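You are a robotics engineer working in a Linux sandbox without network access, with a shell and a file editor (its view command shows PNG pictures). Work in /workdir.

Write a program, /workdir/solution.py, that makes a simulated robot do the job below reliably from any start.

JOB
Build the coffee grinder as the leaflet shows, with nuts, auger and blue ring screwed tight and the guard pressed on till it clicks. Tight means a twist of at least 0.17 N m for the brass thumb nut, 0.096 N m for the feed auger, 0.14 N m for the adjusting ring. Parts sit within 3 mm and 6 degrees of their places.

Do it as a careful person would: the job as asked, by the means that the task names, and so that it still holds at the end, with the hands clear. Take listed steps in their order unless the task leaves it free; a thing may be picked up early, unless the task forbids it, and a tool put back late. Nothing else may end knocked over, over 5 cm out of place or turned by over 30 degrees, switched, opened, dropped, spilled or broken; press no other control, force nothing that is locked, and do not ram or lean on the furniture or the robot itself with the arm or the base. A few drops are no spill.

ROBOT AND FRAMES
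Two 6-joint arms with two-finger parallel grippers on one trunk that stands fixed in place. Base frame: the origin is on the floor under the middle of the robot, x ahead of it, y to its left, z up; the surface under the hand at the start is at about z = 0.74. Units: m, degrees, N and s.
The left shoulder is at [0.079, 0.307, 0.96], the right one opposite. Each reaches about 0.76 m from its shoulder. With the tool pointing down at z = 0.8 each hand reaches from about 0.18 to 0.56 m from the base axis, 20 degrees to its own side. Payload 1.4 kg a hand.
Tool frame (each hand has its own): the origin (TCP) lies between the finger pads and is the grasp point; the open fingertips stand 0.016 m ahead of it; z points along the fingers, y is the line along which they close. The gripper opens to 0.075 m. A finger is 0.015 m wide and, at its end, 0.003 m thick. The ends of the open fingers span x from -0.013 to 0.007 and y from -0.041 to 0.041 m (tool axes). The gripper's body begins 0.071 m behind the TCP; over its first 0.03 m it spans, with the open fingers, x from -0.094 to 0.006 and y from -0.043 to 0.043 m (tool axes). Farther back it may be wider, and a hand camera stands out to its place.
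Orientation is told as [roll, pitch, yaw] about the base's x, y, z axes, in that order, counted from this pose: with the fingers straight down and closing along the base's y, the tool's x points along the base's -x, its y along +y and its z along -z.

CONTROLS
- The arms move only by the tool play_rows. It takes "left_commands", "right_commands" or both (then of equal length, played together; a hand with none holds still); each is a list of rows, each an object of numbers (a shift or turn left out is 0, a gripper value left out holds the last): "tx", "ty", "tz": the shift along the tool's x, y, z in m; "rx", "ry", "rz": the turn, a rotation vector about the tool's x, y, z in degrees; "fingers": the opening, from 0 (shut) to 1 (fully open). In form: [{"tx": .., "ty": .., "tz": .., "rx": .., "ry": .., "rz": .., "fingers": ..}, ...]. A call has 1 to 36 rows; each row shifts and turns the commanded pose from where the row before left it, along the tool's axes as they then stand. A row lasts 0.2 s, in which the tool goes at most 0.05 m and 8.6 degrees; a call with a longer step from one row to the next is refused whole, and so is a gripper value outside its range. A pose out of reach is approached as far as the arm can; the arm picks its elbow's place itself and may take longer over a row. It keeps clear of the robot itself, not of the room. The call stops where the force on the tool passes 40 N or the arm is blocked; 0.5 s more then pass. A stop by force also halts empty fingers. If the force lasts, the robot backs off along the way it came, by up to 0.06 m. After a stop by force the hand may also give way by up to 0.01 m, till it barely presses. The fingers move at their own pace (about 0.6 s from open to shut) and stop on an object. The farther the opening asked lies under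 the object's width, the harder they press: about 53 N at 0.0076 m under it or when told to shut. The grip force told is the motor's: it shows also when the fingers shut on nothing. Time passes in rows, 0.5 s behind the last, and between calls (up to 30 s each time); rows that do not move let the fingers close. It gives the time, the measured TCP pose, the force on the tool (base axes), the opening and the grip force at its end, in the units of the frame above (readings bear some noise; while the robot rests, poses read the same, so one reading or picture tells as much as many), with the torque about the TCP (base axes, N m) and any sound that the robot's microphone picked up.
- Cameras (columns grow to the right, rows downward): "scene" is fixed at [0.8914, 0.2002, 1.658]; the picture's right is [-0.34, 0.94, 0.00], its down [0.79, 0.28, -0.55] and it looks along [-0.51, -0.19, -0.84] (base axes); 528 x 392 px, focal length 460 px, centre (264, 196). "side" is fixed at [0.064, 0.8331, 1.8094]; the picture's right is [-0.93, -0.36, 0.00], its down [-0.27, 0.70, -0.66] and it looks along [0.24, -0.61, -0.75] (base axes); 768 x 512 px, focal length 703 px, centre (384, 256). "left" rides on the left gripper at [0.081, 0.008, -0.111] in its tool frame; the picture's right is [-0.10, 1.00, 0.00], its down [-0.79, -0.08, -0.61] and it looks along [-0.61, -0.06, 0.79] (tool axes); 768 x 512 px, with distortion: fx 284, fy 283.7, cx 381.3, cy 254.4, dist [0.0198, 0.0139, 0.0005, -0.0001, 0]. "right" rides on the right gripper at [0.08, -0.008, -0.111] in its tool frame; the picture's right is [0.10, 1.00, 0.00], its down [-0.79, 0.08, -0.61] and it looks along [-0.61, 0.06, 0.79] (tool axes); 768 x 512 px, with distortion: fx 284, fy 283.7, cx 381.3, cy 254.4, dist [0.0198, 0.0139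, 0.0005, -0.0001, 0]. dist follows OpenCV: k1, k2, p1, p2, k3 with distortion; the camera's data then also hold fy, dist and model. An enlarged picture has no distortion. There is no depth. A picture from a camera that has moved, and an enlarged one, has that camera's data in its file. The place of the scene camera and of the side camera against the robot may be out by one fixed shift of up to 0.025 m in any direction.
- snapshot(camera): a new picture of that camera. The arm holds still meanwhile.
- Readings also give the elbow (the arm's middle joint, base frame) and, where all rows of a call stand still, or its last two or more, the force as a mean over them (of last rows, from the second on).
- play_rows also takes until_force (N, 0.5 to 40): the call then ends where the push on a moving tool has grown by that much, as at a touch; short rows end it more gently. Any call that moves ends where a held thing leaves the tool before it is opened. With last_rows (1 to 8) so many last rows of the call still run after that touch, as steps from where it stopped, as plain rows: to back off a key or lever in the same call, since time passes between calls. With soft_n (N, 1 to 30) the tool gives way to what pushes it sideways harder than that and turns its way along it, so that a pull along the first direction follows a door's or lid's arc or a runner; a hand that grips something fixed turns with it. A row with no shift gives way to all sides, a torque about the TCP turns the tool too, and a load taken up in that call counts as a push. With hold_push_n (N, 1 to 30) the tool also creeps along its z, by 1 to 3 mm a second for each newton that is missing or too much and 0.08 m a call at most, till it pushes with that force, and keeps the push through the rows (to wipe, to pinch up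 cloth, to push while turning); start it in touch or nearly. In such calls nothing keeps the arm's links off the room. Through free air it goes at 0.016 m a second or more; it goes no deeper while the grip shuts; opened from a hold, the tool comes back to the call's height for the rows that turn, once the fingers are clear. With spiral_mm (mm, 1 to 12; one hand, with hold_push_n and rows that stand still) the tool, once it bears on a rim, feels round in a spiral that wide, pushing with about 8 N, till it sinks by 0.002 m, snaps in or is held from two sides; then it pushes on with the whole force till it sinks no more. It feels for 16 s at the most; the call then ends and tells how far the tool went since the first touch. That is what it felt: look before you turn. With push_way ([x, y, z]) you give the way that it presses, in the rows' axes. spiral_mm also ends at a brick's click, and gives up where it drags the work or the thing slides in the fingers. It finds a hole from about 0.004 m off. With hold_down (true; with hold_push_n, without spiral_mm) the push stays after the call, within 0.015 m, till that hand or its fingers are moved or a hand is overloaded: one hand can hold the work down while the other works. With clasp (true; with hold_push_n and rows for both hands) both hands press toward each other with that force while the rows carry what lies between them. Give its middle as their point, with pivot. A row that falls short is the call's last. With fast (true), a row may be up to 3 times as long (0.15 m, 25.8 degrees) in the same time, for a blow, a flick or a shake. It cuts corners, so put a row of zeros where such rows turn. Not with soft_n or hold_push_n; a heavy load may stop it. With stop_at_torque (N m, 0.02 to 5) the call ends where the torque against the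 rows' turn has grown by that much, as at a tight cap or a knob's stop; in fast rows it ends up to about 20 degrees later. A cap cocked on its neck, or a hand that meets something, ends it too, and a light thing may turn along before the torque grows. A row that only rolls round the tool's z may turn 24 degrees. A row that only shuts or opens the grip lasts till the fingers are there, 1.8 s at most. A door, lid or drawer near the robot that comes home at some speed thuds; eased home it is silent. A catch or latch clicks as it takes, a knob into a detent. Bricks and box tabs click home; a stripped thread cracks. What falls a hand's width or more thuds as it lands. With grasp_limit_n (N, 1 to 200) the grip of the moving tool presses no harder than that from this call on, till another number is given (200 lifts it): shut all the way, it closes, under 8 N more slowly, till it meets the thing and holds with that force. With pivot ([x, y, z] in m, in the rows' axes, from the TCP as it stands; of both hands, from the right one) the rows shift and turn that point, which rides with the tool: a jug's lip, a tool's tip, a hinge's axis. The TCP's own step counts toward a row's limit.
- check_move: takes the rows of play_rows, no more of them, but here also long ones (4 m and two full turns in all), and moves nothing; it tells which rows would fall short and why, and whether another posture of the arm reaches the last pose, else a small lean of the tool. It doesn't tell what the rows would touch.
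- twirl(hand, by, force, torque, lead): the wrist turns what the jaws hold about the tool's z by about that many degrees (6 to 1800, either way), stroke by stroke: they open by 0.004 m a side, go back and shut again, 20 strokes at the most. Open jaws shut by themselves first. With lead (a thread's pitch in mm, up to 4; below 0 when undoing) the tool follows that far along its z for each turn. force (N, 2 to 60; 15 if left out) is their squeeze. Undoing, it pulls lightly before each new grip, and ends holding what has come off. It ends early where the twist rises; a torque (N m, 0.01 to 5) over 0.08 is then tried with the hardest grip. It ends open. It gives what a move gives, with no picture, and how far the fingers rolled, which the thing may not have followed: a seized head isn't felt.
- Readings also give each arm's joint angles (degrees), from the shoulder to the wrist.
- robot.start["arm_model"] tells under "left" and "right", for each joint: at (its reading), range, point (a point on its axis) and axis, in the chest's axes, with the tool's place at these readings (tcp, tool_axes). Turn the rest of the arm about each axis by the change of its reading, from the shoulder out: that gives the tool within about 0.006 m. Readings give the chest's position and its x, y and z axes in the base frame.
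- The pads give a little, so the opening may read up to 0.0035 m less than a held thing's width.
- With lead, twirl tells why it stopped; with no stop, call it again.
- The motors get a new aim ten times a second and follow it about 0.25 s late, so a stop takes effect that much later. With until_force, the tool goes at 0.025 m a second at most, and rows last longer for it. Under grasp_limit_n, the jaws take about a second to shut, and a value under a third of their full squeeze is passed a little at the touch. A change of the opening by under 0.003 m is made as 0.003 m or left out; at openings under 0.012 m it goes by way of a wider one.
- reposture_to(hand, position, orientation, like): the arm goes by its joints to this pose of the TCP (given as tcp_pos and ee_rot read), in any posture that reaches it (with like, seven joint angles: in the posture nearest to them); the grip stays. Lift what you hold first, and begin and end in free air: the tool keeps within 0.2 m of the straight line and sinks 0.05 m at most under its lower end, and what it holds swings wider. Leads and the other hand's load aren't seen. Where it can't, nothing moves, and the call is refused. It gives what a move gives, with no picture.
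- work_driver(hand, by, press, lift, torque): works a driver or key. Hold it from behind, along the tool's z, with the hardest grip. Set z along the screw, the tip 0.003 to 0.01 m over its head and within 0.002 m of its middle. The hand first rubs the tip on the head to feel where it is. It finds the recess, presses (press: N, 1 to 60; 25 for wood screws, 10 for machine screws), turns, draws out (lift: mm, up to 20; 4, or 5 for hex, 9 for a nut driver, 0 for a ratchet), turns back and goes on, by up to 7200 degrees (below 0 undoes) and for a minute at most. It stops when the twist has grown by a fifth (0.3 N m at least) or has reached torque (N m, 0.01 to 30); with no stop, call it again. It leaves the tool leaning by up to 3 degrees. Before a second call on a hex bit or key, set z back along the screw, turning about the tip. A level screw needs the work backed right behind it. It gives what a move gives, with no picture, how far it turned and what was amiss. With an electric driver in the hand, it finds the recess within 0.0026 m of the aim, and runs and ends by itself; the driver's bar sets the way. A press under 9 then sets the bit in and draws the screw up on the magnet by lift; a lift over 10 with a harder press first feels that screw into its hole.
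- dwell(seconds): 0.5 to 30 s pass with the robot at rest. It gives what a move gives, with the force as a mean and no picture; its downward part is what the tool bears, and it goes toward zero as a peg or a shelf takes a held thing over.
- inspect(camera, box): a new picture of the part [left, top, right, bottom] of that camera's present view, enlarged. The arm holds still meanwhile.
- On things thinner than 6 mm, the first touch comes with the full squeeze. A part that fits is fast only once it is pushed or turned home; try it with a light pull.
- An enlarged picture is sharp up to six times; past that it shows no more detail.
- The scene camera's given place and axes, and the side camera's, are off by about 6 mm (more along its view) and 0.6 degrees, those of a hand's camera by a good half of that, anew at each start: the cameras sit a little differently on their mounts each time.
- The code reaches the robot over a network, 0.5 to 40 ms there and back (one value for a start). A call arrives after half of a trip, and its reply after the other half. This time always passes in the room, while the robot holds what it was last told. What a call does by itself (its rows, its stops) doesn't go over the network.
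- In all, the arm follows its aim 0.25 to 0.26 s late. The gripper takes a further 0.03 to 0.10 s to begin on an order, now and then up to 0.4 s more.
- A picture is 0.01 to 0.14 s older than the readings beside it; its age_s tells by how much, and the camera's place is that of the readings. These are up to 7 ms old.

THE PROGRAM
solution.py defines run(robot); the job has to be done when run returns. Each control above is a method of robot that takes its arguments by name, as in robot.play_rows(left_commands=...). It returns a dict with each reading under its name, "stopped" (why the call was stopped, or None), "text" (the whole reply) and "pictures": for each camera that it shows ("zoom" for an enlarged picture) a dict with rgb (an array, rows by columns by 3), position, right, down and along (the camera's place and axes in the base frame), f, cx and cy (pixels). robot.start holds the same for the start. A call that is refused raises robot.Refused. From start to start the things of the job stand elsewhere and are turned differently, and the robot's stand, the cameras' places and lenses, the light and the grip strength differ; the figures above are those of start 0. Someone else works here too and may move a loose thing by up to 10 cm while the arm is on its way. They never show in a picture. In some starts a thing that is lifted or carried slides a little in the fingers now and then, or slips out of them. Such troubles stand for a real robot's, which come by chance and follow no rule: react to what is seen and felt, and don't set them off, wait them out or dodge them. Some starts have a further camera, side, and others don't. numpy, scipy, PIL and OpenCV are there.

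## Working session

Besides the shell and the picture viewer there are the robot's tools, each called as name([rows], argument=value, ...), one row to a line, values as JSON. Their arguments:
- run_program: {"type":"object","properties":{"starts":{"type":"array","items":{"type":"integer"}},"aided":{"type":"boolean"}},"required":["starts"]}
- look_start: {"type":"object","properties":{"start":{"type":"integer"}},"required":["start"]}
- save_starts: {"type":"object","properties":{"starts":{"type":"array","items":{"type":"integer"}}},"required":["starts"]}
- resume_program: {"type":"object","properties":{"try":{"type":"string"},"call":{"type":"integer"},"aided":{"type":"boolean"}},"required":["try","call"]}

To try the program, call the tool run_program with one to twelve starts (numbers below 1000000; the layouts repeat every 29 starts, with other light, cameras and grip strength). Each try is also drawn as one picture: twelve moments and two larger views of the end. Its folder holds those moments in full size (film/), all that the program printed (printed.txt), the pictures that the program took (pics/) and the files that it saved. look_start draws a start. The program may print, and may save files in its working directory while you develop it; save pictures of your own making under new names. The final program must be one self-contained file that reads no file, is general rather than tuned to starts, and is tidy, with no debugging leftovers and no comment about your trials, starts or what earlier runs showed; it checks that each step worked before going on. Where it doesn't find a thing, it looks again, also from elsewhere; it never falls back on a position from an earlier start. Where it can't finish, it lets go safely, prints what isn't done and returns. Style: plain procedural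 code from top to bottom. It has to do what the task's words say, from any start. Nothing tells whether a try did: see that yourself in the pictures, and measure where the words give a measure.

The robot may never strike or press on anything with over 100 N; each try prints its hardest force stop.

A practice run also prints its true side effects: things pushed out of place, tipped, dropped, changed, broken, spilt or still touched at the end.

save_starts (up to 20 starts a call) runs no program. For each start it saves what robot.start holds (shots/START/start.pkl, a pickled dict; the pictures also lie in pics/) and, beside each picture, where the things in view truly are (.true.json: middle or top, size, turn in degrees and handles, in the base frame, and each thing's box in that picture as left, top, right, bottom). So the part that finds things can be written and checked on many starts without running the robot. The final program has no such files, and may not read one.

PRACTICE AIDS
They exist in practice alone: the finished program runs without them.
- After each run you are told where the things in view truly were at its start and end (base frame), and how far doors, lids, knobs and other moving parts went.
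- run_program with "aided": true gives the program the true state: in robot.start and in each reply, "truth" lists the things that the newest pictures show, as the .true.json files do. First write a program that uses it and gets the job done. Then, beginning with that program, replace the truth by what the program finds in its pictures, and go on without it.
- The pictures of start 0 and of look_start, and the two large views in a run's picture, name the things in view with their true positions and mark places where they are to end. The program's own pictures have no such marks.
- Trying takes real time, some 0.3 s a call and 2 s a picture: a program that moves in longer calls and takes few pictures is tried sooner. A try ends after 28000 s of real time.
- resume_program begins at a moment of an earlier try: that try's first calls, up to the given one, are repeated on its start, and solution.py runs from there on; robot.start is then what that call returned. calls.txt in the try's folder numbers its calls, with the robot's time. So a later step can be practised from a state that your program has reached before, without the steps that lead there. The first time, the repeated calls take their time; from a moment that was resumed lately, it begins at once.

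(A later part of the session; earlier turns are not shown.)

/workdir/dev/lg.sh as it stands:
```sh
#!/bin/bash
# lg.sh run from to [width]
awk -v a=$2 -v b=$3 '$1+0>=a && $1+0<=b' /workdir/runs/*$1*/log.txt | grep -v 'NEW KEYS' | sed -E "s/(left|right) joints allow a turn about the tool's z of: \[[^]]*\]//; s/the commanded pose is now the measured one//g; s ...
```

run_program(starts=[262,263,268,270,286,274,281,288,279,264,265,285])

```text
start 262: the program ran to its end; ended at 1876 s after 1202 calls; force stops 0; side effects: none; picture: runs/034_start262/film.png
truly, at the start (base frame, m): grinder base middle [0.568, 0.041, 0.779], turned 82.0 degrees; drive gear middle [0.439, 0.448, 0.757], turned 49.0 degrees; grinding chamber middle [0.621, 0.29, 0.772], turned -90.0 degrees; felt washer middle [0.531, 0.23, 0.757], turned -90.0 degrees; paddle wheel middle [0.521, 0.31, 0.759], turned -90.0 degrees; cone burr middle [0.579, 0.471, 0.754], turned 89.0 degrees; short spring middle [0.472, -0.179, 0.755], turned 128.0 degrees; short spring middle [0.432, -0.34, 0.755], turned -64.0 degrees; short spring middle [0.684, -0.33, 0.755], turned -86.0 degrees; burr carrier middle [0.64, -0.144, 0.759], turned -88.0 degrees; ring burr middle [0.526, 0.405, 0.76], turned -90.0 degrees; hopper gasket middle [0.597, -0.23, 0.753], turned -67.0 degrees; brass thumb nut middle [0.491, -0.261, 0.755], turned 118.0 degrees; brass thumb nut middle [0.441, -0.23, 0.756], turned -5.0 degrees; feed auger middle [0.413, 0.167, 0.749], turned -3.0 degrees; adjusting ring middle [0.52, -0.143, 0.756], turned -88.0 degrees
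truly, at the end (base frame, m): grinder base middle [0.446, 0.044, 0.779], turned 39.0 degrees; drive gear middle [0.446, 0.043, 0.767], turned -11.0 degrees; grinding chamber middle [0.448, 0.04, 0.792], turned 39.0 degrees; felt washer middle [0.445, 0.044, 0.778], turned -114.0 degrees; paddle wheel middle [0.445, 0.044, 0.785], turned -124.0 degrees; cone burr middle [0.445, 0.043, 0.798], turned 5.0 degrees; short spring middle [0.421, 0.072, 0.801], turned 162.0 degrees; short spring middle [0.431, 0.007, 0.801], turned -21.0 degrees; short spring middle [0.483, 0.049, 0.801], turned -17.0 degrees; burr carrier middle [0.454, 0.044, 0.806], turned -81.0 degrees; ring burr middle [0.445, 0.043, 0.81], turned -131.0 degrees; hopper gasket middle [0.445, 0.043, 0.83], turned -38.0 degrees; brass thumb nut middle [0.498, 0.086, 0.779], turned 160.0 degrees; brass thumb nut middle [0.393, 0.001, 0.779], turned -24.0 degrees; feed auger middle [0.446, 0.044, 0.818], turned -13.0 degrees; adjusting ring middle [0.445, 0.043, 0.822], turned -68.0 degrees
211 FAILED the brass thumb nut isn't under the hand @ take<fetch<fit_part
Trying again: the brass thumb nut isn't under the hand
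The grinder is built.
1202 cpu 310 rss 257

start 263: the program ran to its end; ended at 1902 s after 1253 calls; force stops 0; side effects: none; picture: runs/034_start263/film.png
truly, at the start (base frame, m): grinder base middle [0.605, -0.014, 0.779], turned 15.0 degrees; drive gear middle [0.449, 0.129, 0.755], turned 16.0 degrees; grinding chamber middle [0.645, 0.256, 0.772], turned 87.0 degrees; felt washer middle [0.531, 0.18, 0.757], turned -90.0 degrees; paddle wheel middle [0.521, 0.26, 0.759], turned -90.0 degrees; cone burr middle [0.6, 0.129, 0.754], turned -61.0 degrees; short spring middle [0.393, -0.182, 0.755], turned -140.0 degrees; short spring middle [0.675, -0.264, 0.755], turned 67.0 degrees; short spring middle [0.424, -0.401, 0.755], turned -128.0 degrees; burr carrier middle [0.589, -0.183, 0.759], turned 85.0 degrees; ring burr middle [0.54, 0.377, 0.76], turned 35.0 degrees; hopper gasket middle [0.512, -0.29, 0.753], turned -84.0 degrees; brass thumb nut middle [0.485, -0.134, 0.751], turned 6.0 degrees; brass thumb nut middle [0.514, -0.408, 0.755], turned 49.0 degrees; feed auger middle [0.384, 0.317, 0.751], turned -179.0 degrees; adjusting ring middle [0.503, -0.195, 0.756], turned -84.0 degrees
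truly, at the end (base frame, m): grinder base middle [0.448, -0.02, 0.779], turned 2.0 degrees; drive gear middle [0.448, -0.02, 0.767], turned 18.0 degrees; grinding chamber middle [0.448, -0.025, 0.792], turned 2.0 degrees; felt washer middle [0.448, -0.02, 0.778], turned -114.0 degrees; paddle wheel middle [0.448, -0.02, 0.785], turned -122.0 degrees; cone burr middle [0.448, -0.02, 0.798], turned -55.0 degrees; short spring middle [0.447, 0.018, 0.801], turned -115.0 degrees; short spring middle [0.481, -0.039, 0.801], turned 111.0 degrees; short spring middle [0.416, -0.041, 0.801], turned -108.0 degrees; burr carrier middle [0.44, -0.025, 0.806], turned 122.0 degrees; ring burr middle [0.448, -0.02, 0.81], turned -14.0 degrees; hopper gasket middle [0.448, -0.02, 0.83], turned -47.0 degrees; brass thumb nut middle [0.516, -0.018, 0.779], turned -66.0 degrees; brass thumb nut middle [0.38, -0.022, 0.779], turned 84.0 degrees; feed auger middle [0.448, -0.02, 0.818], turned 143.0 degrees; adjusting ring middle [0.448, -0.02, 0.822], turned -62.0 degrees
97 FAILED the drive gear isn't where it was @ bring_base
Trying again: the drive gear isn't where it was
The grinder is built.
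1253 cpu 293 rss 259

start 268: the program ran to its end; ended at 1704 s after 1068 calls; force stops 0; side effects: none; picture: runs/034_start268/film.png
truly, at the start (base frame, m): grinder base middle [0.51, 0.004, 0.779], turned -91.0 degrees; drive gear middle [0.375, 0.235, 0.757], turned 126.0 degrees; grinding chamber middle [0.572, 0.24, 0.772], turned -90.0 degrees; felt washer middle [0.481, 0.18, 0.757], turned -90.0 degrees; paddle wheel middle [0.471, 0.26, 0.759], turned -90.0 degrees; cone burr middle [0.476, 0.145, 0.757], turned 55.0 degrees; short spring middle [0.381, -0.391, 0.755], turned -153.0 degrees; short spring middle [0.394, -0.144, 0.755], turned 177.0 degrees; short spring middle [0.336, -0.197, 0.747], turned -16.0 degrees; burr carrier middle [0.586, -0.2, 0.759], turned -90.0 degrees; ring burr middle [0.584, 0.365, 0.76], turned 50.0 degrees; hopper gasket middle [0.466, -0.29, 0.753], turned -90.0 degrees; brass thumb nut middle [0.457, -0.394, 0.755], turned -123.0 degrees; brass thumb nut middle [0.339, -0.262, 0.751], turned 132.0 degrees; feed auger middle [0.442, 0.421, 0.751], turned 144.0 degrees; adjusting ring middle [0.466, -0.195, 0.756], turned -90.0 degrees
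truly, at the end (base frame, m): grinder base middle [0.401, 0.006, 0.779], turned -80.0 degrees; drive gear middle [0.401, 0.006, 0.767], turned 101.0 degrees; grinding chamber middle [0.397, 0.005, 0.792], turned -81.0 degrees; felt washer middle [0.401, 0.006, 0.778], turned -79.0 degrees; paddle wheel middle [0.401, 0.006, 0.785], turned -126.0 degrees; cone burr middle [0.401, 0.006, 0.798], turned 60.0 degrees; short spring middle [0.377, 0.035, 0.801], turned -69.0 degrees; short spring middle [0.438, 0.013, 0.801], turned -170.0 degrees; short spring middle [0.388, -0.029, 0.801], turned 24.0 degrees; burr carrier middle [0.41, 0.008, 0.806], turned -81.0 degrees; ring burr middle [0.401, 0.006, 0.81], turned 7.0 degrees; hopper gasket middle [0.401, 0.006, 0.83], turned -50.0 degrees; brass thumb nut middle [0.413, -0.061, 0.779], turned -99.0 degrees; brass thumb nut middle [0.389, 0.073, 0.779], turned -134.0 degrees; feed auger middle [0.401, 0.006, 0.818], turned 34.0 degrees; adjusting ring middle [0.401, 0.007, 0.822], turned -63.0 degrees
109 FAILED the grinding chamber isn't under the hand @ take<fetch<fit_part
Trying again: the grinding chamber isn't under the hand
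The grinder is built.
1068 cpu 295 rss 295

start 270: the program ran to its end; ended at 1758 s after 1141 calls; force stops 0; side effects: none; picture: runs/034_start270/film.png
truly, at the start (base frame, m): grinder base middle [0.511, 0.036, 0.779], turned -9.0 degrees; drive gear middle [0.394, 0.182, 0.757], turned -35.0 degrees; grinding chamber middle [0.592, 0.296, 0.772], turned -85.0 degrees; felt washer middle [0.508, 0.228, 0.757], turned -85.0 degrees; paddle wheel middle [0.491, 0.307, 0.759], turned -85.0 degrees; cone burr middle [0.507, 0.178, 0.754], turned -175.0 degrees; short spring middle [0.531, -0.333, 0.755], turned -41.0 degrees; short spring middle [0.648, -0.304, 0.747], turned 12.0 degrees; short spring middle [0.644, -0.132, 0.747], turned -22.0 degrees; burr carrier middle [0.576, -0.143, 0.759], turned -95.0 degrees; ring burr middle [0.553, 0.422, 0.76], turned -5.0 degrees; hopper gasket middle [0.474, -0.201, 0.753], turned -172.0 degrees; brass thumb nut middle [0.33, -0.123, 0.751], turned -68.0 degrees; brass thumb nut middle [0.414, -0.334, 0.755], turned 180.0 degrees; feed auger middle [0.369, 0.288, 0.759], turned -158.0 degrees; adjusting ring middle [0.457, -0.128, 0.756], turned -95.0 degrees
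truly, at the end (base frame, m): grinder base middle [0.44, 0.057, 0.779], turned -16.0 degrees; drive gear middle [0.44, 0.057, 0.767], turned -40.0 degrees; grinding chamber middle [0.439, 0.052, 0.792], turned -16.0 degrees; felt washer middle [0.44, 0.057, 0.778], turned -106.0 degrees; paddle wheel middle [0.44, 0.058, 0.785], turned -117.0 degrees; cone burr middle [0.44, 0.057, 0.798], turned -153.0 degrees; short spring middle [0.403, 0.047, 0.801], turned 14.0 degrees; short spring middle [0.466, 0.029, 0.801], turned 44.0 degrees; short spring middle [0.45, 0.093, 0.801], turned 44.0 degrees; burr carrier middle [0.443, 0.065, 0.806], turned -16.0 degrees; ring burr middle [0.44, 0.055, 0.81], turned -45.0 degrees; hopper gasket middle [0.44, 0.055, 0.83], turned -140.0 degrees; brass thumb nut middle [0.375, 0.076, 0.779], turned 32.0 degrees; brass thumb nut middle [0.505, 0.038, 0.779], turned -158.0 degrees; feed auger middle [0.44, 0.057, 0.818], turned 172.0 degrees; adjusting ring middle [0.44, 0.056, 0.822], turned -75.0 degrees
The grinder is built.
1141 cpu 274 rss 271

start 286: the program ran to its end; ended at 1788 s after 1123 calls; force stops 0; side effects: none; picture: runs/034_start286/film.png
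truly, at the start (base frame, m): grinder base middle [0.491, 0.156, 0.779], turned -81.0 degrees; drive gear middle [0.322, 0.34, 0.757], turned 166.0 degrees; grinding chamber middle [0.524, 0.388, 0.772], turned -91.0 degrees; felt washer middle [0.432, 0.329, 0.757], turned -91.0 degrees; paddle wheel middle [0.423, 0.41, 0.759], turned -91.0 degrees; cone burr middle [0.344, 0.441, 0.764], turned -91.0 degrees; short spring middle [0.524, 0.022, 0.747], turned -68.0 degrees; short spring middle [0.441, -0.27, 0.747], turned -115.0 degrees; short spring middle [0.528, -0.271, 0.747], turned 32.0 degrees; burr carrier middle [0.503, -0.114, 0.759], turned -84.0 degrees; ring burr middle [0.381, 0.496, 0.76], turned 96.0 degrees; hopper gasket middle [0.408, -0.125, 0.753], turned 106.0 degrees; brass thumb nut middle [0.298, -0.001, 0.755], turned -129.0 degrees; brass thumb nut middle [0.313, -0.179, 0.755], turned 134.0 degrees; feed auger middle [0.286, 0.459, 0.751], turned -45.0 degrees; adjusting ring middle [0.403, -0.02, 0.756], turned 176.0 degrees
truly, at the end (base frame, m): grinder base middle [0.406, 0.149, 0.779], turned -74.0 degrees; drive gear middle [0.406, 0.149, 0.767], turned 103.0 degrees; grinding chamber middle [0.402, 0.147, 0.792], turned -74.0 degrees; felt washer middle [0.406, 0.149, 0.778], turned -122.0 degrees; paddle wheel middle [0.406, 0.149, 0.785], turned -133.0 degrees; cone burr middle [0.406, 0.149, 0.798], turned -148.0 degrees; short spring middle [0.443, 0.16, 0.801], turned -29.0 degrees; short spring middle [0.379, 0.175, 0.801], turned -44.0 degrees; short spring middle [0.397, 0.112, 0.801], turned 168.0 degrees; burr carrier middle [0.399, 0.156, 0.806], turned 46.0 degrees; ring burr middle [0.406, 0.149, 0.81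], turned 55.0 degrees; hopper gasket middle [0.407, 0.149, 0.83], turned 151.0 degrees; brass thumb nut middle [0.425, 0.083, 0.779], turned -121.0 degrees; brass thumb nut middle [0.387, 0.214, 0.779], turned 158.0 degrees; feed auger middle [0.406, 0.149, 0.818], turned -137.0 degrees; adjusting ring middle [0.406, 0.149, 0.822], turned -163.0 degrees
The grinder is built.
1123 cpu 260 rss 291

start 274: the program ran to its end; ended at 1874 s after 1158 calls; force stops 0; side effects: none; picture: runs/034_start274/film.png
truly, at the start (base frame, m): grinder base middle [0.464, 0.116, 0.779], turned 178.0 degrees; drive gear middle [0.351, 0.294, 0.757], turned 159.0 degrees; grinding chamber middle [0.545, 0.432, 0.772], turned -173.0 degrees; felt washer middle [0.432, 0.34, 0.757], turned -89.0 degrees; paddle wheel middle [0.42, 0.419, 0.759], turned -89.0 degrees; cone burr middle [0.299, 0.471, 0.757], turned 168.0 degrees; short spring middle [0.353, -0.218, 0.755], turned 166.0 degrees; short spring middle [0.347, 0.024, 0.745], turned 179.0 degrees; short spring middle [0.366, -0.184, 0.755], turned 149.0 degrees; burr carrier middle [0.536, -0.05, 0.759], turned -90.0 degrees; ring burr middle [0.422, 0.514, 0.76], turned -89.0 degrees; hopper gasket middle [0.416, -0.14, 0.753], turned -90.0 degrees; brass thumb nut middle [0.285, -0.116, 0.752], turned 63.0 degrees; brass thumb nut middle [0.306, 0.019, 0.75], turned 163.0 degrees; feed auger middle [0.547, 0.521, 0.759], turned 175.0 degrees; adjusting ring middle [0.424, -0.023, 0.756], turned 75.0 degrees
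truly, at the end (base frame, m): grinder base middle [0.464, 0.116, 0.779], turned 177.0 degrees; drive gear middle [0.464, 0.116, 0.767], turned 179.0 degrees; grinding chamber middle [0.464, 0.121, 0.792], turned 177.0 degrees; felt washer middle [0.464, 0.116, 0.778], turned -129.0 degrees; paddle wheel middle [0.464, 0.116, 0.785], turned -129.0 degrees; cone burr middle [0.464, 0.116, 0.798], turned 87.0 degrees; short spring middle [0.462, 0.078, 0.801], turned 177.0 degrees; short spring middle [0.431, 0.137, 0.801], turned -123.0 degrees; short spring middle [0.497, 0.134, 0.801], turned -170.0 degrees; burr carrier middle [0.455, 0.122, 0.806], turned 57.0 degrees; ring burr middle [0.464, 0.117, 0.81], turned -111.0 degrees; hopper gasket middle [0.463, 0.116, 0.83], turned -35.0 degrees; brass thumb nut middle [0.532, 0.113, 0.779], turned -42.0 degrees; brass thumb nut middle [0.396, 0.119, 0.779], turned -166.0 degrees; feed auger middle [0.464, 0.116, 0.818], turned 129.0 degrees; adjusting ring middle [0.463, 0.117, 0.822], turned 93.0 degrees
796 FAILED the fingers missed the short spring @ take<stage<fetch<fit_part
Trying again: the fingers missed the short spring
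The grinder is built.
1158 cpu 288 rss 258

start 281: the program ran to its end; ended at 1845 s after 1129 calls; force stops 0; side effects: none; picture: runs/034_start281/film.png
truly, at the start (base frame, m): grinder base middle [0.515, 0.063, 0.779], turned -18.0 degrees; drive gear middle [0.312, 0.228, 0.757], turned 125.0 degrees; grinding chamber middle [0.522, 0.29, 0.772], turned -90.0 degrees; felt washer middle [0.431, 0.23, 0.757], turned -90.0 degrees; paddle wheel middle [0.421, 0.31, 0.759], turned -90.0 degrees; cone burr middle [0.284, 0.383, 0.753], turned -138.0 degrees; short spring middle [0.554, -0.349, 0.755], turned 22.0 degrees; short spring middle [0.578, -0.283, 0.755], turned -8.0 degrees; short spring middle [0.298, -0.151, 0.755], turned -72.0 degrees; burr carrier middle [0.536, -0.15, 0.759], turned -90.0 degrees; ring burr middle [0.388, 0.379, 0.76], turned -177.0 degrees; hopper gasket middle [0.416, -0.24, 0.753], turned -90.0 degrees; brass thumb nut middle [0.523, -0.081, 0.749], turned 2.0 degrees; brass thumb nut middle [0.323, -0.353, 0.755], turned 44.0 degrees; feed auger middle [0.285, 0.459, 0.751], turned 31.0 degrees; adjusting ring middle [0.43, -0.121, 0.756], turned 101.0 degrees
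truly, at the end (base frame, m): grinder base middle [0.411, 0.052, 0.779], turned -15.0 degrees; drive gear middle [0.41, 0.052, 0.767], turned 134.0 degrees; grinding chamber middle [0.409, 0.048, 0.792], turned -16.0 degrees; felt washer middle [0.41, 0.052, 0.778], turned -110.0 degrees; paddle wheel middle [0.411, 0.052, 0.785], turned -128.0 degrees; cone burr middle [0.411, 0.052, 0.798], turned 160.0 degrees; short spring middle [0.437, 0.025, 0.801], turned 64.0 degrees; short spring middle [0.372, 0.043, 0.801], turned 27.0 degrees; short spring middle [0.421, 0.088, 0.801], turned -45.0 degrees; burr carrier middle [0.412, 0.061, 0.806], turned -16.0 degrees; ring burr middle [0.41, 0.052, 0.81], turned 157.0 degrees; hopper gasket middle [0.409, 0.052, 0.83], turned -42.0 degrees; brass thumb nut middle [0.476, 0.034, 0.779], turned -47.0 degrees; brass thumb nut middle [0.345, 0.07, 0.779], turned 99.0 degrees; feed auger middle [0.411, 0.052, 0.818], turned 29.0 degrees; adjusting ring middle [0.409, 0.052, 0.822], turned 121.0 degrees
873 FAILED the left arm stopped: stopped in row 7 (left hand): the held thing left the tool; the commanded pose @ send<follow<travel<descend_to<put_on<fit_part
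Trying again: the left arm stopped: stopped in row 7 (left hand): the held thing left the tool; the commanded pose is now the measured one
The grinder is built.
1129 cpu 304 rss 288

start 288: the program ran to its end; ended at 1693 s after 1071 calls; force stops 0; side effects: none; picture: runs/034_start288/film.png
truly, at the start (base frame, m): grinder base middle [0.516, 0.045, 0.779], turned -51.0 degrees; drive gear middle [0.353, 0.251, 0.756], turned 98.0 degrees; grinding chamber middle [0.584, 0.286, 0.772], turned -91.0 degrees; felt washer middle [0.493, 0.228, 0.757], turned -91.0 degrees; paddle wheel middle [0.484, 0.308, 0.759], turned -91.0 degrees; cone burr middle [0.446, 0.204, 0.757], turned -20.0 degrees; short spring middle [0.406, -0.199, 0.755], turned 104.0 degrees; short spring middle [0.418, -0.253, 0.755], turned -2.0 degrees; burr carrier middle [0.586, -0.15, 0.759], turned -90.0 degrees; ring burr middle [0.491, 0.374, 0.76], turned -100.0 degrees; hopper gasket middle [0.475, -0.244, 0.753], turned 76.0 degrees; brass thumb nut middle [0.632, -0.301, 0.755], turned -35.0 degrees; brass thumb nut middle [0.401, -0.331, 0.755], turned -133.0 degrees; feed auger middle [0.496, 0.47, 0.751], turned 77.0 degrees; adjusting ring middle [0.472, -0.171, 0.756], turned -2.0 degrees; finger guard middle [0.566, -0.27, 0.76], turned -90.0 degrees
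truly, at the end (base frame, m): grinder base middle [0.403, 0.048, 0.779], turned -44.0 degrees; drive gear middle [0.403, 0.048, 0.767], turned 94.0 degrees; grinding chamber middle [0.4, 0.045, 0.792], turned -44.0 degrees; felt washer middle [0.403, 0.048, 0.778], turned -126.0 degrees; paddle wheel middle [0.403, 0.048, 0.785], turned -129.0 degrees; cone burr middle [0.403, 0.048, 0.798], turned -46.0 degrees; short spring middle [0.366, 0.057, 0.801], turned 31.0 degrees; short spring middle [0.413, 0.011, 0.801], turned 151.0 degrees; burr carrier middle [0.409, 0.055, 0.806], turned -44.0 degrees; ring burr middle [0.403, 0.048, 0.81], turned -141.0 degrees; hopper gasket middle [0.402, 0.048, 0.83], turned 114.0 degrees; brass thumb nut middle [0.355, 0.095, 0.779], turned 45.0 degrees; brass thumb nut middle [0.452, 0.0, 0.779], turned -133.0 degrees; feed auger middle [0.403, 0.048, 0.818], turned -22.0 degrees; adjusting ring middle [0.403, 0.048, 0.822], turned 27.0 degrees; finger guard middle [0.403, 0.048, 0.842], turned -46.0 degrees
The grinder is built.
1071 cpu 290 rss 290

start 279: the program ran to its end; ended at 1036 s after 639 calls; force stops 0; side effects: none; picture: runs/034_start279/film.png
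truly, at the start (base frame, m): grinder base middle [0.603, -0.03, 0.779], turned -170.0 degrees; drive gear middle [0.446, 0.123, 0.757], turned -88.0 degrees; grinding chamber middle [0.621, 0.19, 0.772], turned -90.0 degrees; felt washer middle [0.531, 0.13, 0.757], turned -90.0 degrees; paddle wheel middle [0.521, 0.21, 0.759], turned -90.0 degrees; cone burr middle [0.412, 0.196, 0.757], turned -139.0 degrees; short spring middle [0.422, -0.362, 0.755], turned 59.0 degrees; short spring middle [0.386, -0.315, 0.747], turned 110.0 degrees; short spring middle [0.444, -0.275, 0.755], turned 51.0 degrees; burr carrier middle [0.64, -0.192, 0.759], turned -71.0 degrees; ring burr middle [0.526, 0.305, 0.76], turned -90.0 degrees; hopper gasket middle [0.516, -0.34, 0.753], turned -90.0 degrees; brass thumb nut middle [0.545, -0.434, 0.755], turned -74.0 degrees; brass thumb nut middle [0.387, -0.433, 0.751], turned 174.0 degrees; feed auger middle [0.411, 0.336, 0.759], turned 151.0 degrees; adjusting ring middle [0.512, -0.226, 0.756], turned 82.0 degrees
truly, at the end (base frame, m): grinder base middle [0.449, -0.05, 0.779], turned -163.0 degrees; drive gear middle [0.449, -0.05, 0.767], turned -108.0 degrees; grinding chamber middle [0.448, -0.046, 0.792], turned -163.0 degrees; felt washer middle [0.531, 0.13, 0.757], turned -90.0 degrees; paddle wheel middle [0.521, 0.21, 0.759], turned -90.0 degrees; cone burr middle [0.412, 0.196, 0.757], turned -139.0 degrees; short spring middle [0.422, -0.362, 0.755], turned 59.0 degrees; short spring middle [0.386, -0.315, 0.747], turned 110.0 degrees; short spring middle [0.444, -0.275, 0.755], turned 51.0 degrees; burr carrier middle [0.64, -0.192, 0.759], turned -71.0 degrees; ring burr middle [0.526, 0.305, 0.76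], turned -90.0 degrees; hopper gasket middle [0.516, -0.34, 0.753], turned -90.0 degrees; brass thumb nut middle [0.384, -0.07, 0.779], turned -56.0 degrees; brass thumb nut middle [0.514, -0.03, 0.78], turned 4.0 degrees; feed auger middle [0.411, 0.336, 0.759], turned 151.0 degrees; adjusting ring middle [0.512, -0.226, 0.756], turned 82.0 degrees
565 FAILED the fingers are caught beside the brass thumb nut @ screw<fit_part
Trying again: the fingers are caught beside the brass thumb nut
578 FAILED the fingers are caught beside the brass thumb nut @ screw<fit_part
Trying again: the fingers are caught beside the brass thumb nut
591 FAILED the fingers are caught beside the brass thumb nut @ screw<fit_part
Trying again: the fingers are caught beside the brass thumb nut
604 FAILED the fingers are caught beside the brass thumb nut @ screw<fit_part
Trying again: the fingers are caught beside the brass thumb nut
623 FAILED the fingers are caught beside the brass thumb nut @ screw<fit_part
Trying again: the fingers are caught beside the brass thumb nut
636 FAILED the fingers are caught beside the brass thumb nut @ screw<fit_part
Trying again: the fingers are caught beside the brass thumb nut
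639 GAVE UP [6, 6]
639 cpu 169 rss 258

start 264: the program ran to its end; ended at 2038 s after 1190 calls; force stops 0; side effects: none; picture: runs/034_start264/film.png
truly, at the start (base frame, m): grinder base middle [0.51, -0.004, 0.779], turned -134.0 degrees; drive gear middle [0.371, 0.196, 0.757], turned 48.0 degrees; grinding chamber middle [0.593, 0.246, 0.772], turned -93.0 degrees; felt washer middle [0.499, 0.191, 0.757], turned -93.0 degrees; paddle wheel middle [0.493, 0.271, 0.759], turned -93.0 degrees; cone burr middle [0.389, 0.318, 0.757], turned 24.0 degrees; short spring middle [0.335, -0.414, 0.745], turned -64.0 degrees; short spring middle [0.516, -0.393, 0.755], turned 143.0 degrees; short spring middle [0.337, -0.172, 0.745], turned -90.0 degrees; burr carrier middle [0.586, -0.2, 0.759], turned -90.0 degrees; ring burr middle [0.503, 0.366, 0.76], turned -93.0 degrees; hopper gasket middle [0.486, -0.285, 0.753], turned 114.0 degrees; brass thumb nut middle [0.417, -0.276, 0.755], turned -134.0 degrees; brass thumb nut middle [0.619, -0.399, 0.755], turned -82.0 degrees; feed auger middle [0.599, 0.395, 0.759], turned 23.0 degrees; adjusting ring middle [0.466, -0.195, 0.756], turned -90.0 degrees
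truly, at the end (base frame, m): grinder base middle [0.383, 0.03, 0.779], turned -121.0 degrees; drive gear middle [0.383, 0.029, 0.767], turned 60.0 degrees; grinding chamber middle [0.378, 0.032, 0.792], turned -121.0 degrees; felt washer middle [0.383, 0.03, 0.778], turned -112.0 degrees; paddle wheel middle [0.383, 0.03, 0.785], turned -123.0 degrees; cone burr middle [0.383, 0.03, 0.798], turned -11.0 degrees; short spring middle [0.35, 0.011, 0.801], turned -61.0 degrees; short spring middle [0.415, 0.01, 0.801], turned -166.0 degrees; short spring middle [0.383, 0.068, 0.801], turned 39.0 degrees; burr carrier middle [0.383, 0.039, 0.806], turned -1.0 degrees; ring burr middle [0.383, 0.03, 0.81], turned -133.0 degrees; hopper gasket middle [0.383, 0.029, 0.83], turned 161.0 degrees; brass thumb nut middle [0.348, -0.029, 0.779], turned -112.0 degrees; brass thumb nut middle [0.418, 0.088, 0.779], turned -8.0 degrees; feed auger middle [0.383, 0.03, 0.818], turned -23.0 degrees; adjusting ring middle [0.383, 0.03, 0.822], turned -60.0 degrees
91 FAILED the left arm stopped: stopped in row 6 (left hand): the held thing left the tool; the commanded pose @ send<follow<travel<descend_to<put_on<fit_part
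Trying again: the left arm stopped: stopped in row 6 (left hand): the held thing left the tool; the commanded pose is now the measured one
The grinder is built.
1190 cpu 377 rss 273

start 265: the program ran to its end; ended at 1711 s after 1071 calls; force stops 0; side effects: none; picture: runs/034_start265/film.png
truly, at the start (base frame, m): grinder base middle [0.5, 0.062, 0.779], turned -5.0 degrees; drive gear middle [0.371, 0.343, 0.757], turned 109.0 degrees; grinding chamber middle [0.586, 0.291, 0.772], turned -91.0 degrees; felt washer middle [0.494, 0.232, 0.757], turned -91.0 degrees; paddle wheel middle [0.486, 0.313, 0.759], turned -91.0 degrees; cone burr middle [0.57, 0.432, 0.757], turned 44.0 degrees; short spring middle [0.336, -0.104, 0.747], turned -20.0 degrees; short spring middle [0.334, -0.313, 0.745], turned 112.0 degrees; short spring middle [0.388, -0.272, 0.755], turned 123.0 degrees; burr carrier middle [0.586, -0.15, 0.759], turned -90.0 degrees; ring burr middle [0.493, 0.408, 0.76], turned -91.0 degrees; hopper gasket middle [0.486, -0.236, 0.753], turned 84.0 degrees; brass thumb nut middle [0.36, -0.348, 0.755], turned 114.0 degrees; brass thumb nut middle [0.389, -0.139, 0.755], turned 110.0 degrees; feed auger middle [0.434, 0.444, 0.759], turned -177.0 degrees; adjusting ring middle [0.48, -0.113, 0.756], turned 103.0 degrees
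truly, at the end (base frame, m): grinder base middle [0.41, 0.052, 0.779], turned -6.0 degrees; drive gear middle [0.41, 0.052, 0.767], turned 64.0 degrees; grinding chamber middle [0.409, 0.048, 0.792], turned -6.0 degrees; paddle wheel middle [0.411, 0.051, 0.785], turned -134.0 degrees; cone burr middle [0.41, 0.052, 0.798], turned -34.0 degrees; short spring middle [0.414, 0.09, 0.801], turned -54.0 degrees; short spring middle [0.441, 0.029, 0.801], turned 108.0 degrees; short spring middle [0.374, 0.037, 0.801], turned 159.0 degrees; burr carrier middle [0.41, 0.062, 0.806], turned -6.0 degrees; ring burr middle [0.41, 0.052, 0.81], turned -111.0 degrees; hopper gasket middle [0.409, 0.052, 0.83], turned 121.0 degrees; brass thumb nut middle [0.343, 0.059, 0.779], turned 149.0 degrees; brass thumb nut middle [0.478, 0.044, 0.779], turned 102.0 degrees; feed auger middle [0.41, 0.052, 0.818], turned 126.0 degrees; adjusting ring middle [0.409, 0.053, 0.822], turned 124.0 degrees; finger guard middle [0.409, 0.053, 0.842], turned -56.0 degrees
The grinder is built.
1071 cpu 289 rss 257

start 285: the program ran to its end; ended at 1705 s after 1083 calls; force stops 0; side effects: none; picture: runs/034_start285/film.png
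truly, at the start (base frame, m): grinder base middle [0.519, 0.005, 0.779], turned 65.0 degrees; drive gear middle [0.342, 0.355, 0.757], turned 165.0 degrees; grinding chamber middle [0.522, 0.24, 0.772], turned -90.0 degrees; felt washer middle [0.431, 0.18, 0.757], turned -90.0 degrees; paddle wheel middle [0.421, 0.26, 0.759], turned -90.0 degrees; cone burr middle [0.284, 0.277, 0.753], turned -55.0 degrees; short spring middle [0.315, -0.145, 0.755], turned -85.0 degrees; short spring middle [0.551, -0.37, 0.755], turned -159.0 degrees; short spring middle [0.557, -0.259, 0.755], turned 19.0 degrees; burr carrier middle [0.538, -0.183, 0.759], turned -46.0 degrees; ring burr middle [0.431, 0.339, 0.76], turned -86.0 degrees; hopper gasket middle [0.416, -0.29, 0.753], turned -90.0 degrees; brass thumb nut middle [0.391, -0.349, 0.755], turned -97.0 degrees; brass thumb nut middle [0.309, -0.325, 0.755], turned -104.0 degrees; feed auger middle [0.563, 0.347, 0.759], turned -179.0 degrees; adjusting ring middle [0.416, -0.195, 0.756], turned -90.0 degrees
truly, at the end (base frame, m): grinder base middle [0.402, -0.005, 0.779], turned 37.0 degrees; drive gear middle [0.403, -0.004, 0.767], turned 116.0 degrees; grinding chamber middle [0.405, -0.007, 0.792], turned 37.0 degrees; felt washer middle [0.402, -0.005, 0.778], turned -110.0 degrees; paddle wheel middle [0.402, -0.005, 0.785], turned -120.0 degrees; cone burr middle [0.403, -0.004, 0.798], turned -76.0 degrees; short spring middle [0.379, 0.027, 0.801], turned -80.0 degrees; short spring middle [0.44, 0.001, 0.801], turned -118.0 degrees; short spring middle [0.387, -0.038, 0.801], turned 67.0 degrees; burr carrier middle [0.412, -0.002, 0.806], turned -83.0 degrees; ring burr middle [0.403, -0.004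, 0.81], turned -130.0 degrees; hopper gasket middle [0.402, -0.004, 0.83], turned -51.0 degrees; brass thumb nut middle [0.348, -0.046, 0.779], turned -56.0 degrees; brass thumb nut middle [0.457, 0.036, 0.779], turned -47.0 degrees; feed auger middle [0.402, -0.005, 0.818], turned 140.0 degrees; adjusting ring middle [0.402, -0.003, 0.822], turned -67.0 degrees
The grinder is built.
1083 cpu 314 rss 283
```

```bash
cd /workdir; dev/lg.sh 034_start279 380 640 190 | cut -c1-200 | head -120; ls runs/034_start279/ov | tail -24
```

```text
381 settle 1 moves from [1.2 0.1 1.8] to 0.9 [0 -0.5 1.4] [-0.14 0.17 -0.31]
382 shut F [ 1.3 0.7 -0.1] T [-0.02 0.03 -0.04] open 23.8 grip 10
387 settle 2 moves from [-0.1 -0.1 2. ] to 0.4 [-0.4 0.1 -0.6] [ 0.19 -0.03 -0.51]
388 shut F [ 0.3 -0.3 1.2] T [0.04 0 0.01] open 24.6 grip 7
393 settle 2 moves from [-0.2 0.1 3.2] to 1.4 [ 0.5 0.4 -2.2] [ 0.42 -0.82 -0.1 ]
394 shut F [-1.1 0.6 0 ] T [-0.01 0.02 -0.04] open 24.2 grip 10
399 settle 2 moves from [ 0 -0.7 1.8] to 0.5 [-0.3 -0.3 0.8] [ 0.24 0.15 -0.85]
400 shut F [-1.9 -1.4 0 ] T [ 0.04 -0.01 -0.02] open 23.8 grip 12
403 settle 0 moves from [-1.1 -0.8 0.7] to 0.8 [-1.1 -0.8 0.7] [0.1 0.23 0.08]
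404 shut F [0.6 0.6 0.5] T [-0.02 -0.05 -0.07] open 23.0 grip 9
409 seated brass thumb nut h 4.7 sc 0.66 [0.65 0.66] [0.2 0 4.7] tilt 0.2 spin -0.0 
411 settle 2 moves from [-0.7 -0.8 1.7] to 1.0 [0.7 0.3 1.5] [ 0.31 -0.3 -0.15]
412 shut F [1.2 0.1 0.7] T [ 0.02 0.05 -0.01] open 24.2 grip 11
416 settle 1 moves from [-1.6 -1.3 0.9] to 0.7 [-0.5 -0.4 -1.1] [ 0.13 -0.26 -0.24]
417 shut F [-0.7 -0.8 -0.5] T [-0.02 -0.03 0 ] open 24.6 grip 6
420 settle 0 moves from [-0.6 -1.4 0.6] to 0.8 [-0.6 -1.4 0.6] [-0.04 0.03 -0.1 ]
421 shut F [0 0.7 0.2] T [-0.03 -0.01 0.01] open 24.2 grip 8
426 settle 2 moves from [-1.4 -1.1 -1.3] to 1.6 [-0.9 -0.6 -2.4] [ 0.13 0.1 -0.35]
427 shut F [0.1 0.8 0.6] T [-0.06 0 0.08] open 23.0 grip 6
432 settle 2 moves from [-2.1 -0.8 2.2] to 0.6 [-1. -0.6 -0.3] [ 0.2 -0.42 0.4 ]
433 shut F [-1.7 0 0.6] T [ 0 0.03 -0.02] open 23.8 grip 7
438 settle 2 moves from [-1.1 -1. 1.6] to 0.9 [-1.3 -1.3 0.4] [-0.08 0.1 -0.17]
439 shut F [-1.1 -0.6 0.7] T [0.03 0.03 0.01] open 23.8 grip 10
444 seated brass thumb nut h 3.7 sc 0.49 [0.66 0.65] [ 0.1 0 3.7] tilt 0.2 spin 0.0 
445 settle 1 moves from [-2.2 -1.3 0.9] to 0.6 [0 0.1 0.9] [ 0.27 -0.13 -0.23]
446 shut F [-2.3 -0.1 -0.3] T [ 0.03 -0.05 -0.01] open 23.8 grip 11
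449 settle 0 moves from [-1.1 0.2 0.8] to 0.7 [-1.1 0.2 0.8] [-0.05 0.29 -0.15]
450 shut F [ 0.3 0.7 -0.3] T [-0.02 -0.04 0 ] open 24.6 grip 6
455 settle 2 moves from [-2.3 -0.8 0 ] to 1.2 [-1.2 -0.6 -1.7] [ 0.17 -0.24 0.54]
456 shut F [-0.3 -0.3 1.4] T [-0.02 0.03 0.02] open 24.2 grip 10
459 settle 0 moves from [-0.6 -0.8 0.3] to 0.5 [-0.6 -0.8 0.3] [-0.11 0.08 -0.09]
460 shut F [-0.5 0.8 0.5] T [ 0.03 0.01 -0.02] open 23.4 grip 7
463 settle 0 moves from [-1.2 -0.1 -0.3] to 0.6 [-1.2 -0.1 -0.3] [-0.13 0.07 0.11]
464 shut F [1.6 1.2 0.3] T [-0.03 0 -0.04] open 23.4 grip 5
469 settle 2 moves from [-2.1 -1.5 -0.4] to 1.5 [-1.5 -1. -2. ] [ 0.06 -0.18 -0.25]
470 shut F [-0.8 -0.9 0.1] T [ 0.02 -0.03 -0.05] open 23.8 grip 7
475 seated brass thumb nut h 3.0 sc 0.62 [0.65 0.64] [ 0 -0.1 3. ] tilt 0.2 spin 0.0 
477 settle 2 moves from [-2.3 -1.3 -0.2] to 1.8 [-2.2 -1.2 -2.2] [ 0.02 -0.03 0.04]
478 shut F [-0.2 -0.2 0 ] T [ 0 0.03 -0.01] open 23.8 grip 9
483 settle 2 moves from [-1.6 -1.5 -0.5] to 3.8 [-4. -2.4 -5. ] [0 0.36 -0.25]
484 shut F [-0.4 0.1 0.5] T [ 0 -0.04 0.01] open 24.2 grip 6
489 settle 2 moves from [-3.1 -3.2 -3.1] to 2.6 [-3.3 -1.9 -3. ] [-0.09 0.54 0.62]
490 shut F [-1.2 0 0.8] T [-0.02 -0.05 -0.01] open 23.4 grip 9
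495 settle 2 moves from [-3.6 -2.6 -3.6] to 3.3 [-3.1 -1.5 -4.7] [-0.02 0.43 -0.98]
496 shut F [-0.9 0.4 0.8] T [ 0 0.01 -0.03] open 23.8 grip 10
501 settle 2 moves from [-3.6 -1.7 -3.4] to 2.5 [-2.6 -1.5 -3.3] [-0.13 0.29 0.33]
502 shut F [-0.1 -1.3 -0.4] T [ 0 0.01 -0.02] open 24.2 grip 6
503 stroke False F [-0.1 -1.7 2.6] T [ 0 -0.01 0.08] open 22.6 grip 6 54
507 settle 2 moves from [-3.5 -2.2 -2.4] to 3.5 [-3.3 -1.8 -5. ] [-0.08 0.11 -0.26]
508 shut F [-1.8 -1.7 -0.6] T [ 0.01 0.02 -0.05] open 23.8 grip 6
509 stroke False F [-2.2 -1.1 2.3] T [ 0.04 -0.02 0.04] open 22.6 grip 6 55
513 seated brass thumb nut h 2.0 sc 0.71 [0.64 0.64] [-0.2 -0.1 2. ] tilt 0.3 spin -0.0 
515 settle 2 moves from [-4.4 -2.9 -4.7] to 3.3 [-2.3 -1.4 -4.8] [-0.03 0.25 -0.13]
516 shut F [-2.7 -1.5 0 ] T [ 0.03 0.03 -0.03] open 23.8 grip 10
517 stroke False F [-2.1 -3.5 3.5] T [0.06 0.01 0.01] open 22.6 grip 6 54
521 settle 2 moves from [-5.7 -4. -5.6] to 2.9 [-2.9 -2. -3.9] [ 0.23 0.22 -0.17]
522 shut F [1.3 0.3 0.2] T [-0.11 0.01 -0.03] open 23.4 grip 20
523 stroke False F [-2.3 -2.2 2.8] T [0.04 0 0.04] open 23.0 grip 5 54
527 settle 2 moves from [-4. -3.1 -4.2] to 3.9 [-3.6 -2.5 -5.4] [-0.23 0.49 -0.15]
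528 shut F [-1.8 -1.2 0.6] T [-0.01 0.01 -0.04] open 23.8 grip 5
529 stroke False F [-2.6 -2.2 3.3] T [ 0.06 -0.01 0 ] open 22.6 grip 7 55
533 settle 2 moves from [-4.8 -2.8 -3.9] to 3.6 [-4.2 -2.3 -4.6] [-0.11 0.74 -0.44]
534 shut F [-0.3 0 0.3] T [-0.04 0.03 -0.03] open 23.8 grip 10
535 stroke False F [-0.8 -2.7 3.1] T [0.02 0.01 0.06] open 22.6 grip 6 55
539 settle 2 moves from [-6. -3.4 -3.8] to 3.4 [-3.3 -2. -4.7] [-0.28 0.02 0.31]
540 shut F [ 1. -0.7 0.2] T [-0.03 0.02 -0.03] open 23.8 grip 10
541 stroke False F [-2.7 -1.7 2.7] T [ 0.02 -0.02 0.01] open 23.0 grip 5 54
545 settle 2 moves from [-5.1 -3. -4.1] to 3.0 [-3.3 -2.1 -3.8] [-0.19 0.11 0.11]
546 shut F [-1.8 -0.3 -0.9] T [0.03 0 0.05] open 23.8 grip 10
547 stroke False F [-2.8 -1.5 2.6] T [ 0.06 -0.02 0.04] open 22.6 grip 6 54
551 seated brass thumb nut h 1.3 sc 0.64 [0.63 0.65] [-0.1 -0.1 1.3] tilt 0.3 spin -0.0 
553 settle 2 moves from [-5.7 -4.6 -4.6] to 3.4 [-3.7 -2.4 -4.5] [ 0.19 0.27 -1.04]
554 shut F [-2.5 -0.3 -0.4] T [ 0.01 -0.02 -0.02] open 23.8 grip 10
555 stroke False F [-2.4 -3.3 3.1] T [0.08 0.02 0.05] open 23.0 grip 5 55
559 settle 2 moves from [-4.8 -3. -5.2] to 3.6 [-4. -2.5 -4.7] [-0.34 0.3 0.03]
560 shut F [0.8 0.1 1.8] T [0.02 0.04 0.02] open 23.4 grip 9
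561 stroke False F [-1.6 -2.4 3.8] T [-0.02 0.03 0.03] open 23.0 grip 5 54
565 settle 2 moves from [-6.7 -4.6 -6.4] to 5.6 [-6.7 -4.7 -6.6] [-0.44 1.14 -0.23]
565 FAILED the fingers are caught beside the brass thumb nut @ screw<fit_part
571 seated brass thumb nut h 1.1 sc 0.62 [0.66 0.65] [ 0 -0.2 1.1] tilt 0.3 spin -0.0 
571 screw brass thumb nut r run 60 lean 20
575 seated brass thumb nut h 1.0 sc 0.64 [0.63 0.65] [-0.1 -0.2 1. ] tilt 0.7 spin 0.0 
578 settle 2 moves from [-4. -2.1 1.8] to 7.6 [-8.6 -5.6 -9.5] [-0.46 0.38 0.73]
578 FAILED the fingers are caught beside the brass thumb nut @ screw<fit_part
584 seated brass thumb nut h 1.0 sc 0.61 [0.66 0.66] [0 -0.2 1. ] tilt 0.3 spin -0.0 
584 screw brass thumb nut r run 60 lean 20
588 seated brass thumb nut h 0.9 sc 0.65 [0.62 0.65] [-0.1 -0.2 0.9] tilt 0.8 spin 0.0 
591 settle 2 moves from [-4. -2.9 -2. ] to 7.6 [-8.6 -5.2 -9.7] [-0.5 0.9 -0.52]
591 FAILED the fingers are caught beside the brass thumb nut @ screw<fit_part
597 seated brass thumb nut h 1.0 sc 0.62 [0.65 0.65] [0 -0.2 1. ] tilt 0.3 spin -0.0 
597 screw brass thumb nut r run 60 lean 20
601 seated brass thumb nut h 0.9 sc 0.63 [0.63 0.65] [0 -0.2 0.9] tilt 0.7 spin 0.0 
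604 settle 2 moves from [-8.2 -5.1 -2.9] to 7.5 [ -7.3 -4.9 -10.1] [ 0.25 -0.01 -0.62]
604 FAILED the fingers are caught beside the brass thumb nut @ screw<fit_part
610 seated brass thumb nut h 1.0 sc 0.63 [0.67 0.65] [ 0 -0.2 1. ] tilt 0.4 spin -0.0 
610 screw brass thumb nut r run 60 lean 20
614 seated brass thumb nut h 0.9 sc 0.63 [0.63 0.65] [-0.1 -0.2 0.9] tilt 0.8 spin -0.0 
617 settle 2 moves from [-6. -4.9 -1.6] to 5.0 [-5.9 -4.1 -6. ] [ 0.13 0.44 -0.96]
618 shut F [-0.7 -1.2 0 ] T [ 0.04 -0.01 -0.01] open 23.4 grip 9
619 stroke False F [-0.6 -2. 2.8] T [ 0.02 -0.02 0 ] open 22.6 grip 5 55
623 settle 2 moves from [-7.5 -4.7 -6.2] to 6.5 [-7.3 -4.6 -8.3] [-0.4 0.99 -0.29]
623 FAILED the fingers are caught beside the brass thumb nut @ screw<fit_part
629 seated brass thumb nut h 0.9 sc 0.62 [0.67 0.66] [ 0 -0.2 0.9] tilt 0.4 spin 0.0 
629 screw brass thumb nut r run 60 lean 20
633 seated brass thumb nut h 0.8 sc 0.63 [0.62 0.65] [0 -0.2 0.8] tilt 0.7 spin -0.0 
636 settle 2 moves from [-5.9 -4.1 -0.8] to 5.9 [-6.3 -4.3 -7.7] [ 0.24 0.19 -0.78]
636 FAILED the fingers are caught beside the brass thumb nut @ screw<fit_part
639 GAVE UP [6, 6]
639 cpu 169 rss 258
513_seat_thumbnut.jpg
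513_seat_thumbnut.pkl
551_seat_thumbnut.jpg
551_seat_thumbnut.pkl
571_seat_thumbnut.jpg
571_seat_thumbnut.pkl
575_seat_thumbnut.jpg
575_seat_thumbnut.pkl
584_seat_thumbnut.jpg
584_seat_thumbnut.pkl
588_seat_thumbnut.jpg
588_seat_thumbnut.pkl
597_seat_thumbnut.jpg
597_seat_thumbnut.pkl
601_seat_thumbnut.jpg
601_seat_thumbnut.pkl
610_seat_thumbnut.jpg
610_seat_thumbnut.pkl
614_seat_thumbnut.jpg
614_seat_thumbnut.pkl
629_seat_thumbnut.jpg
629_seat_thumbnut.pkl
633_seat_thumbnut.jpg
633_seat_thumbnut.pkl
```

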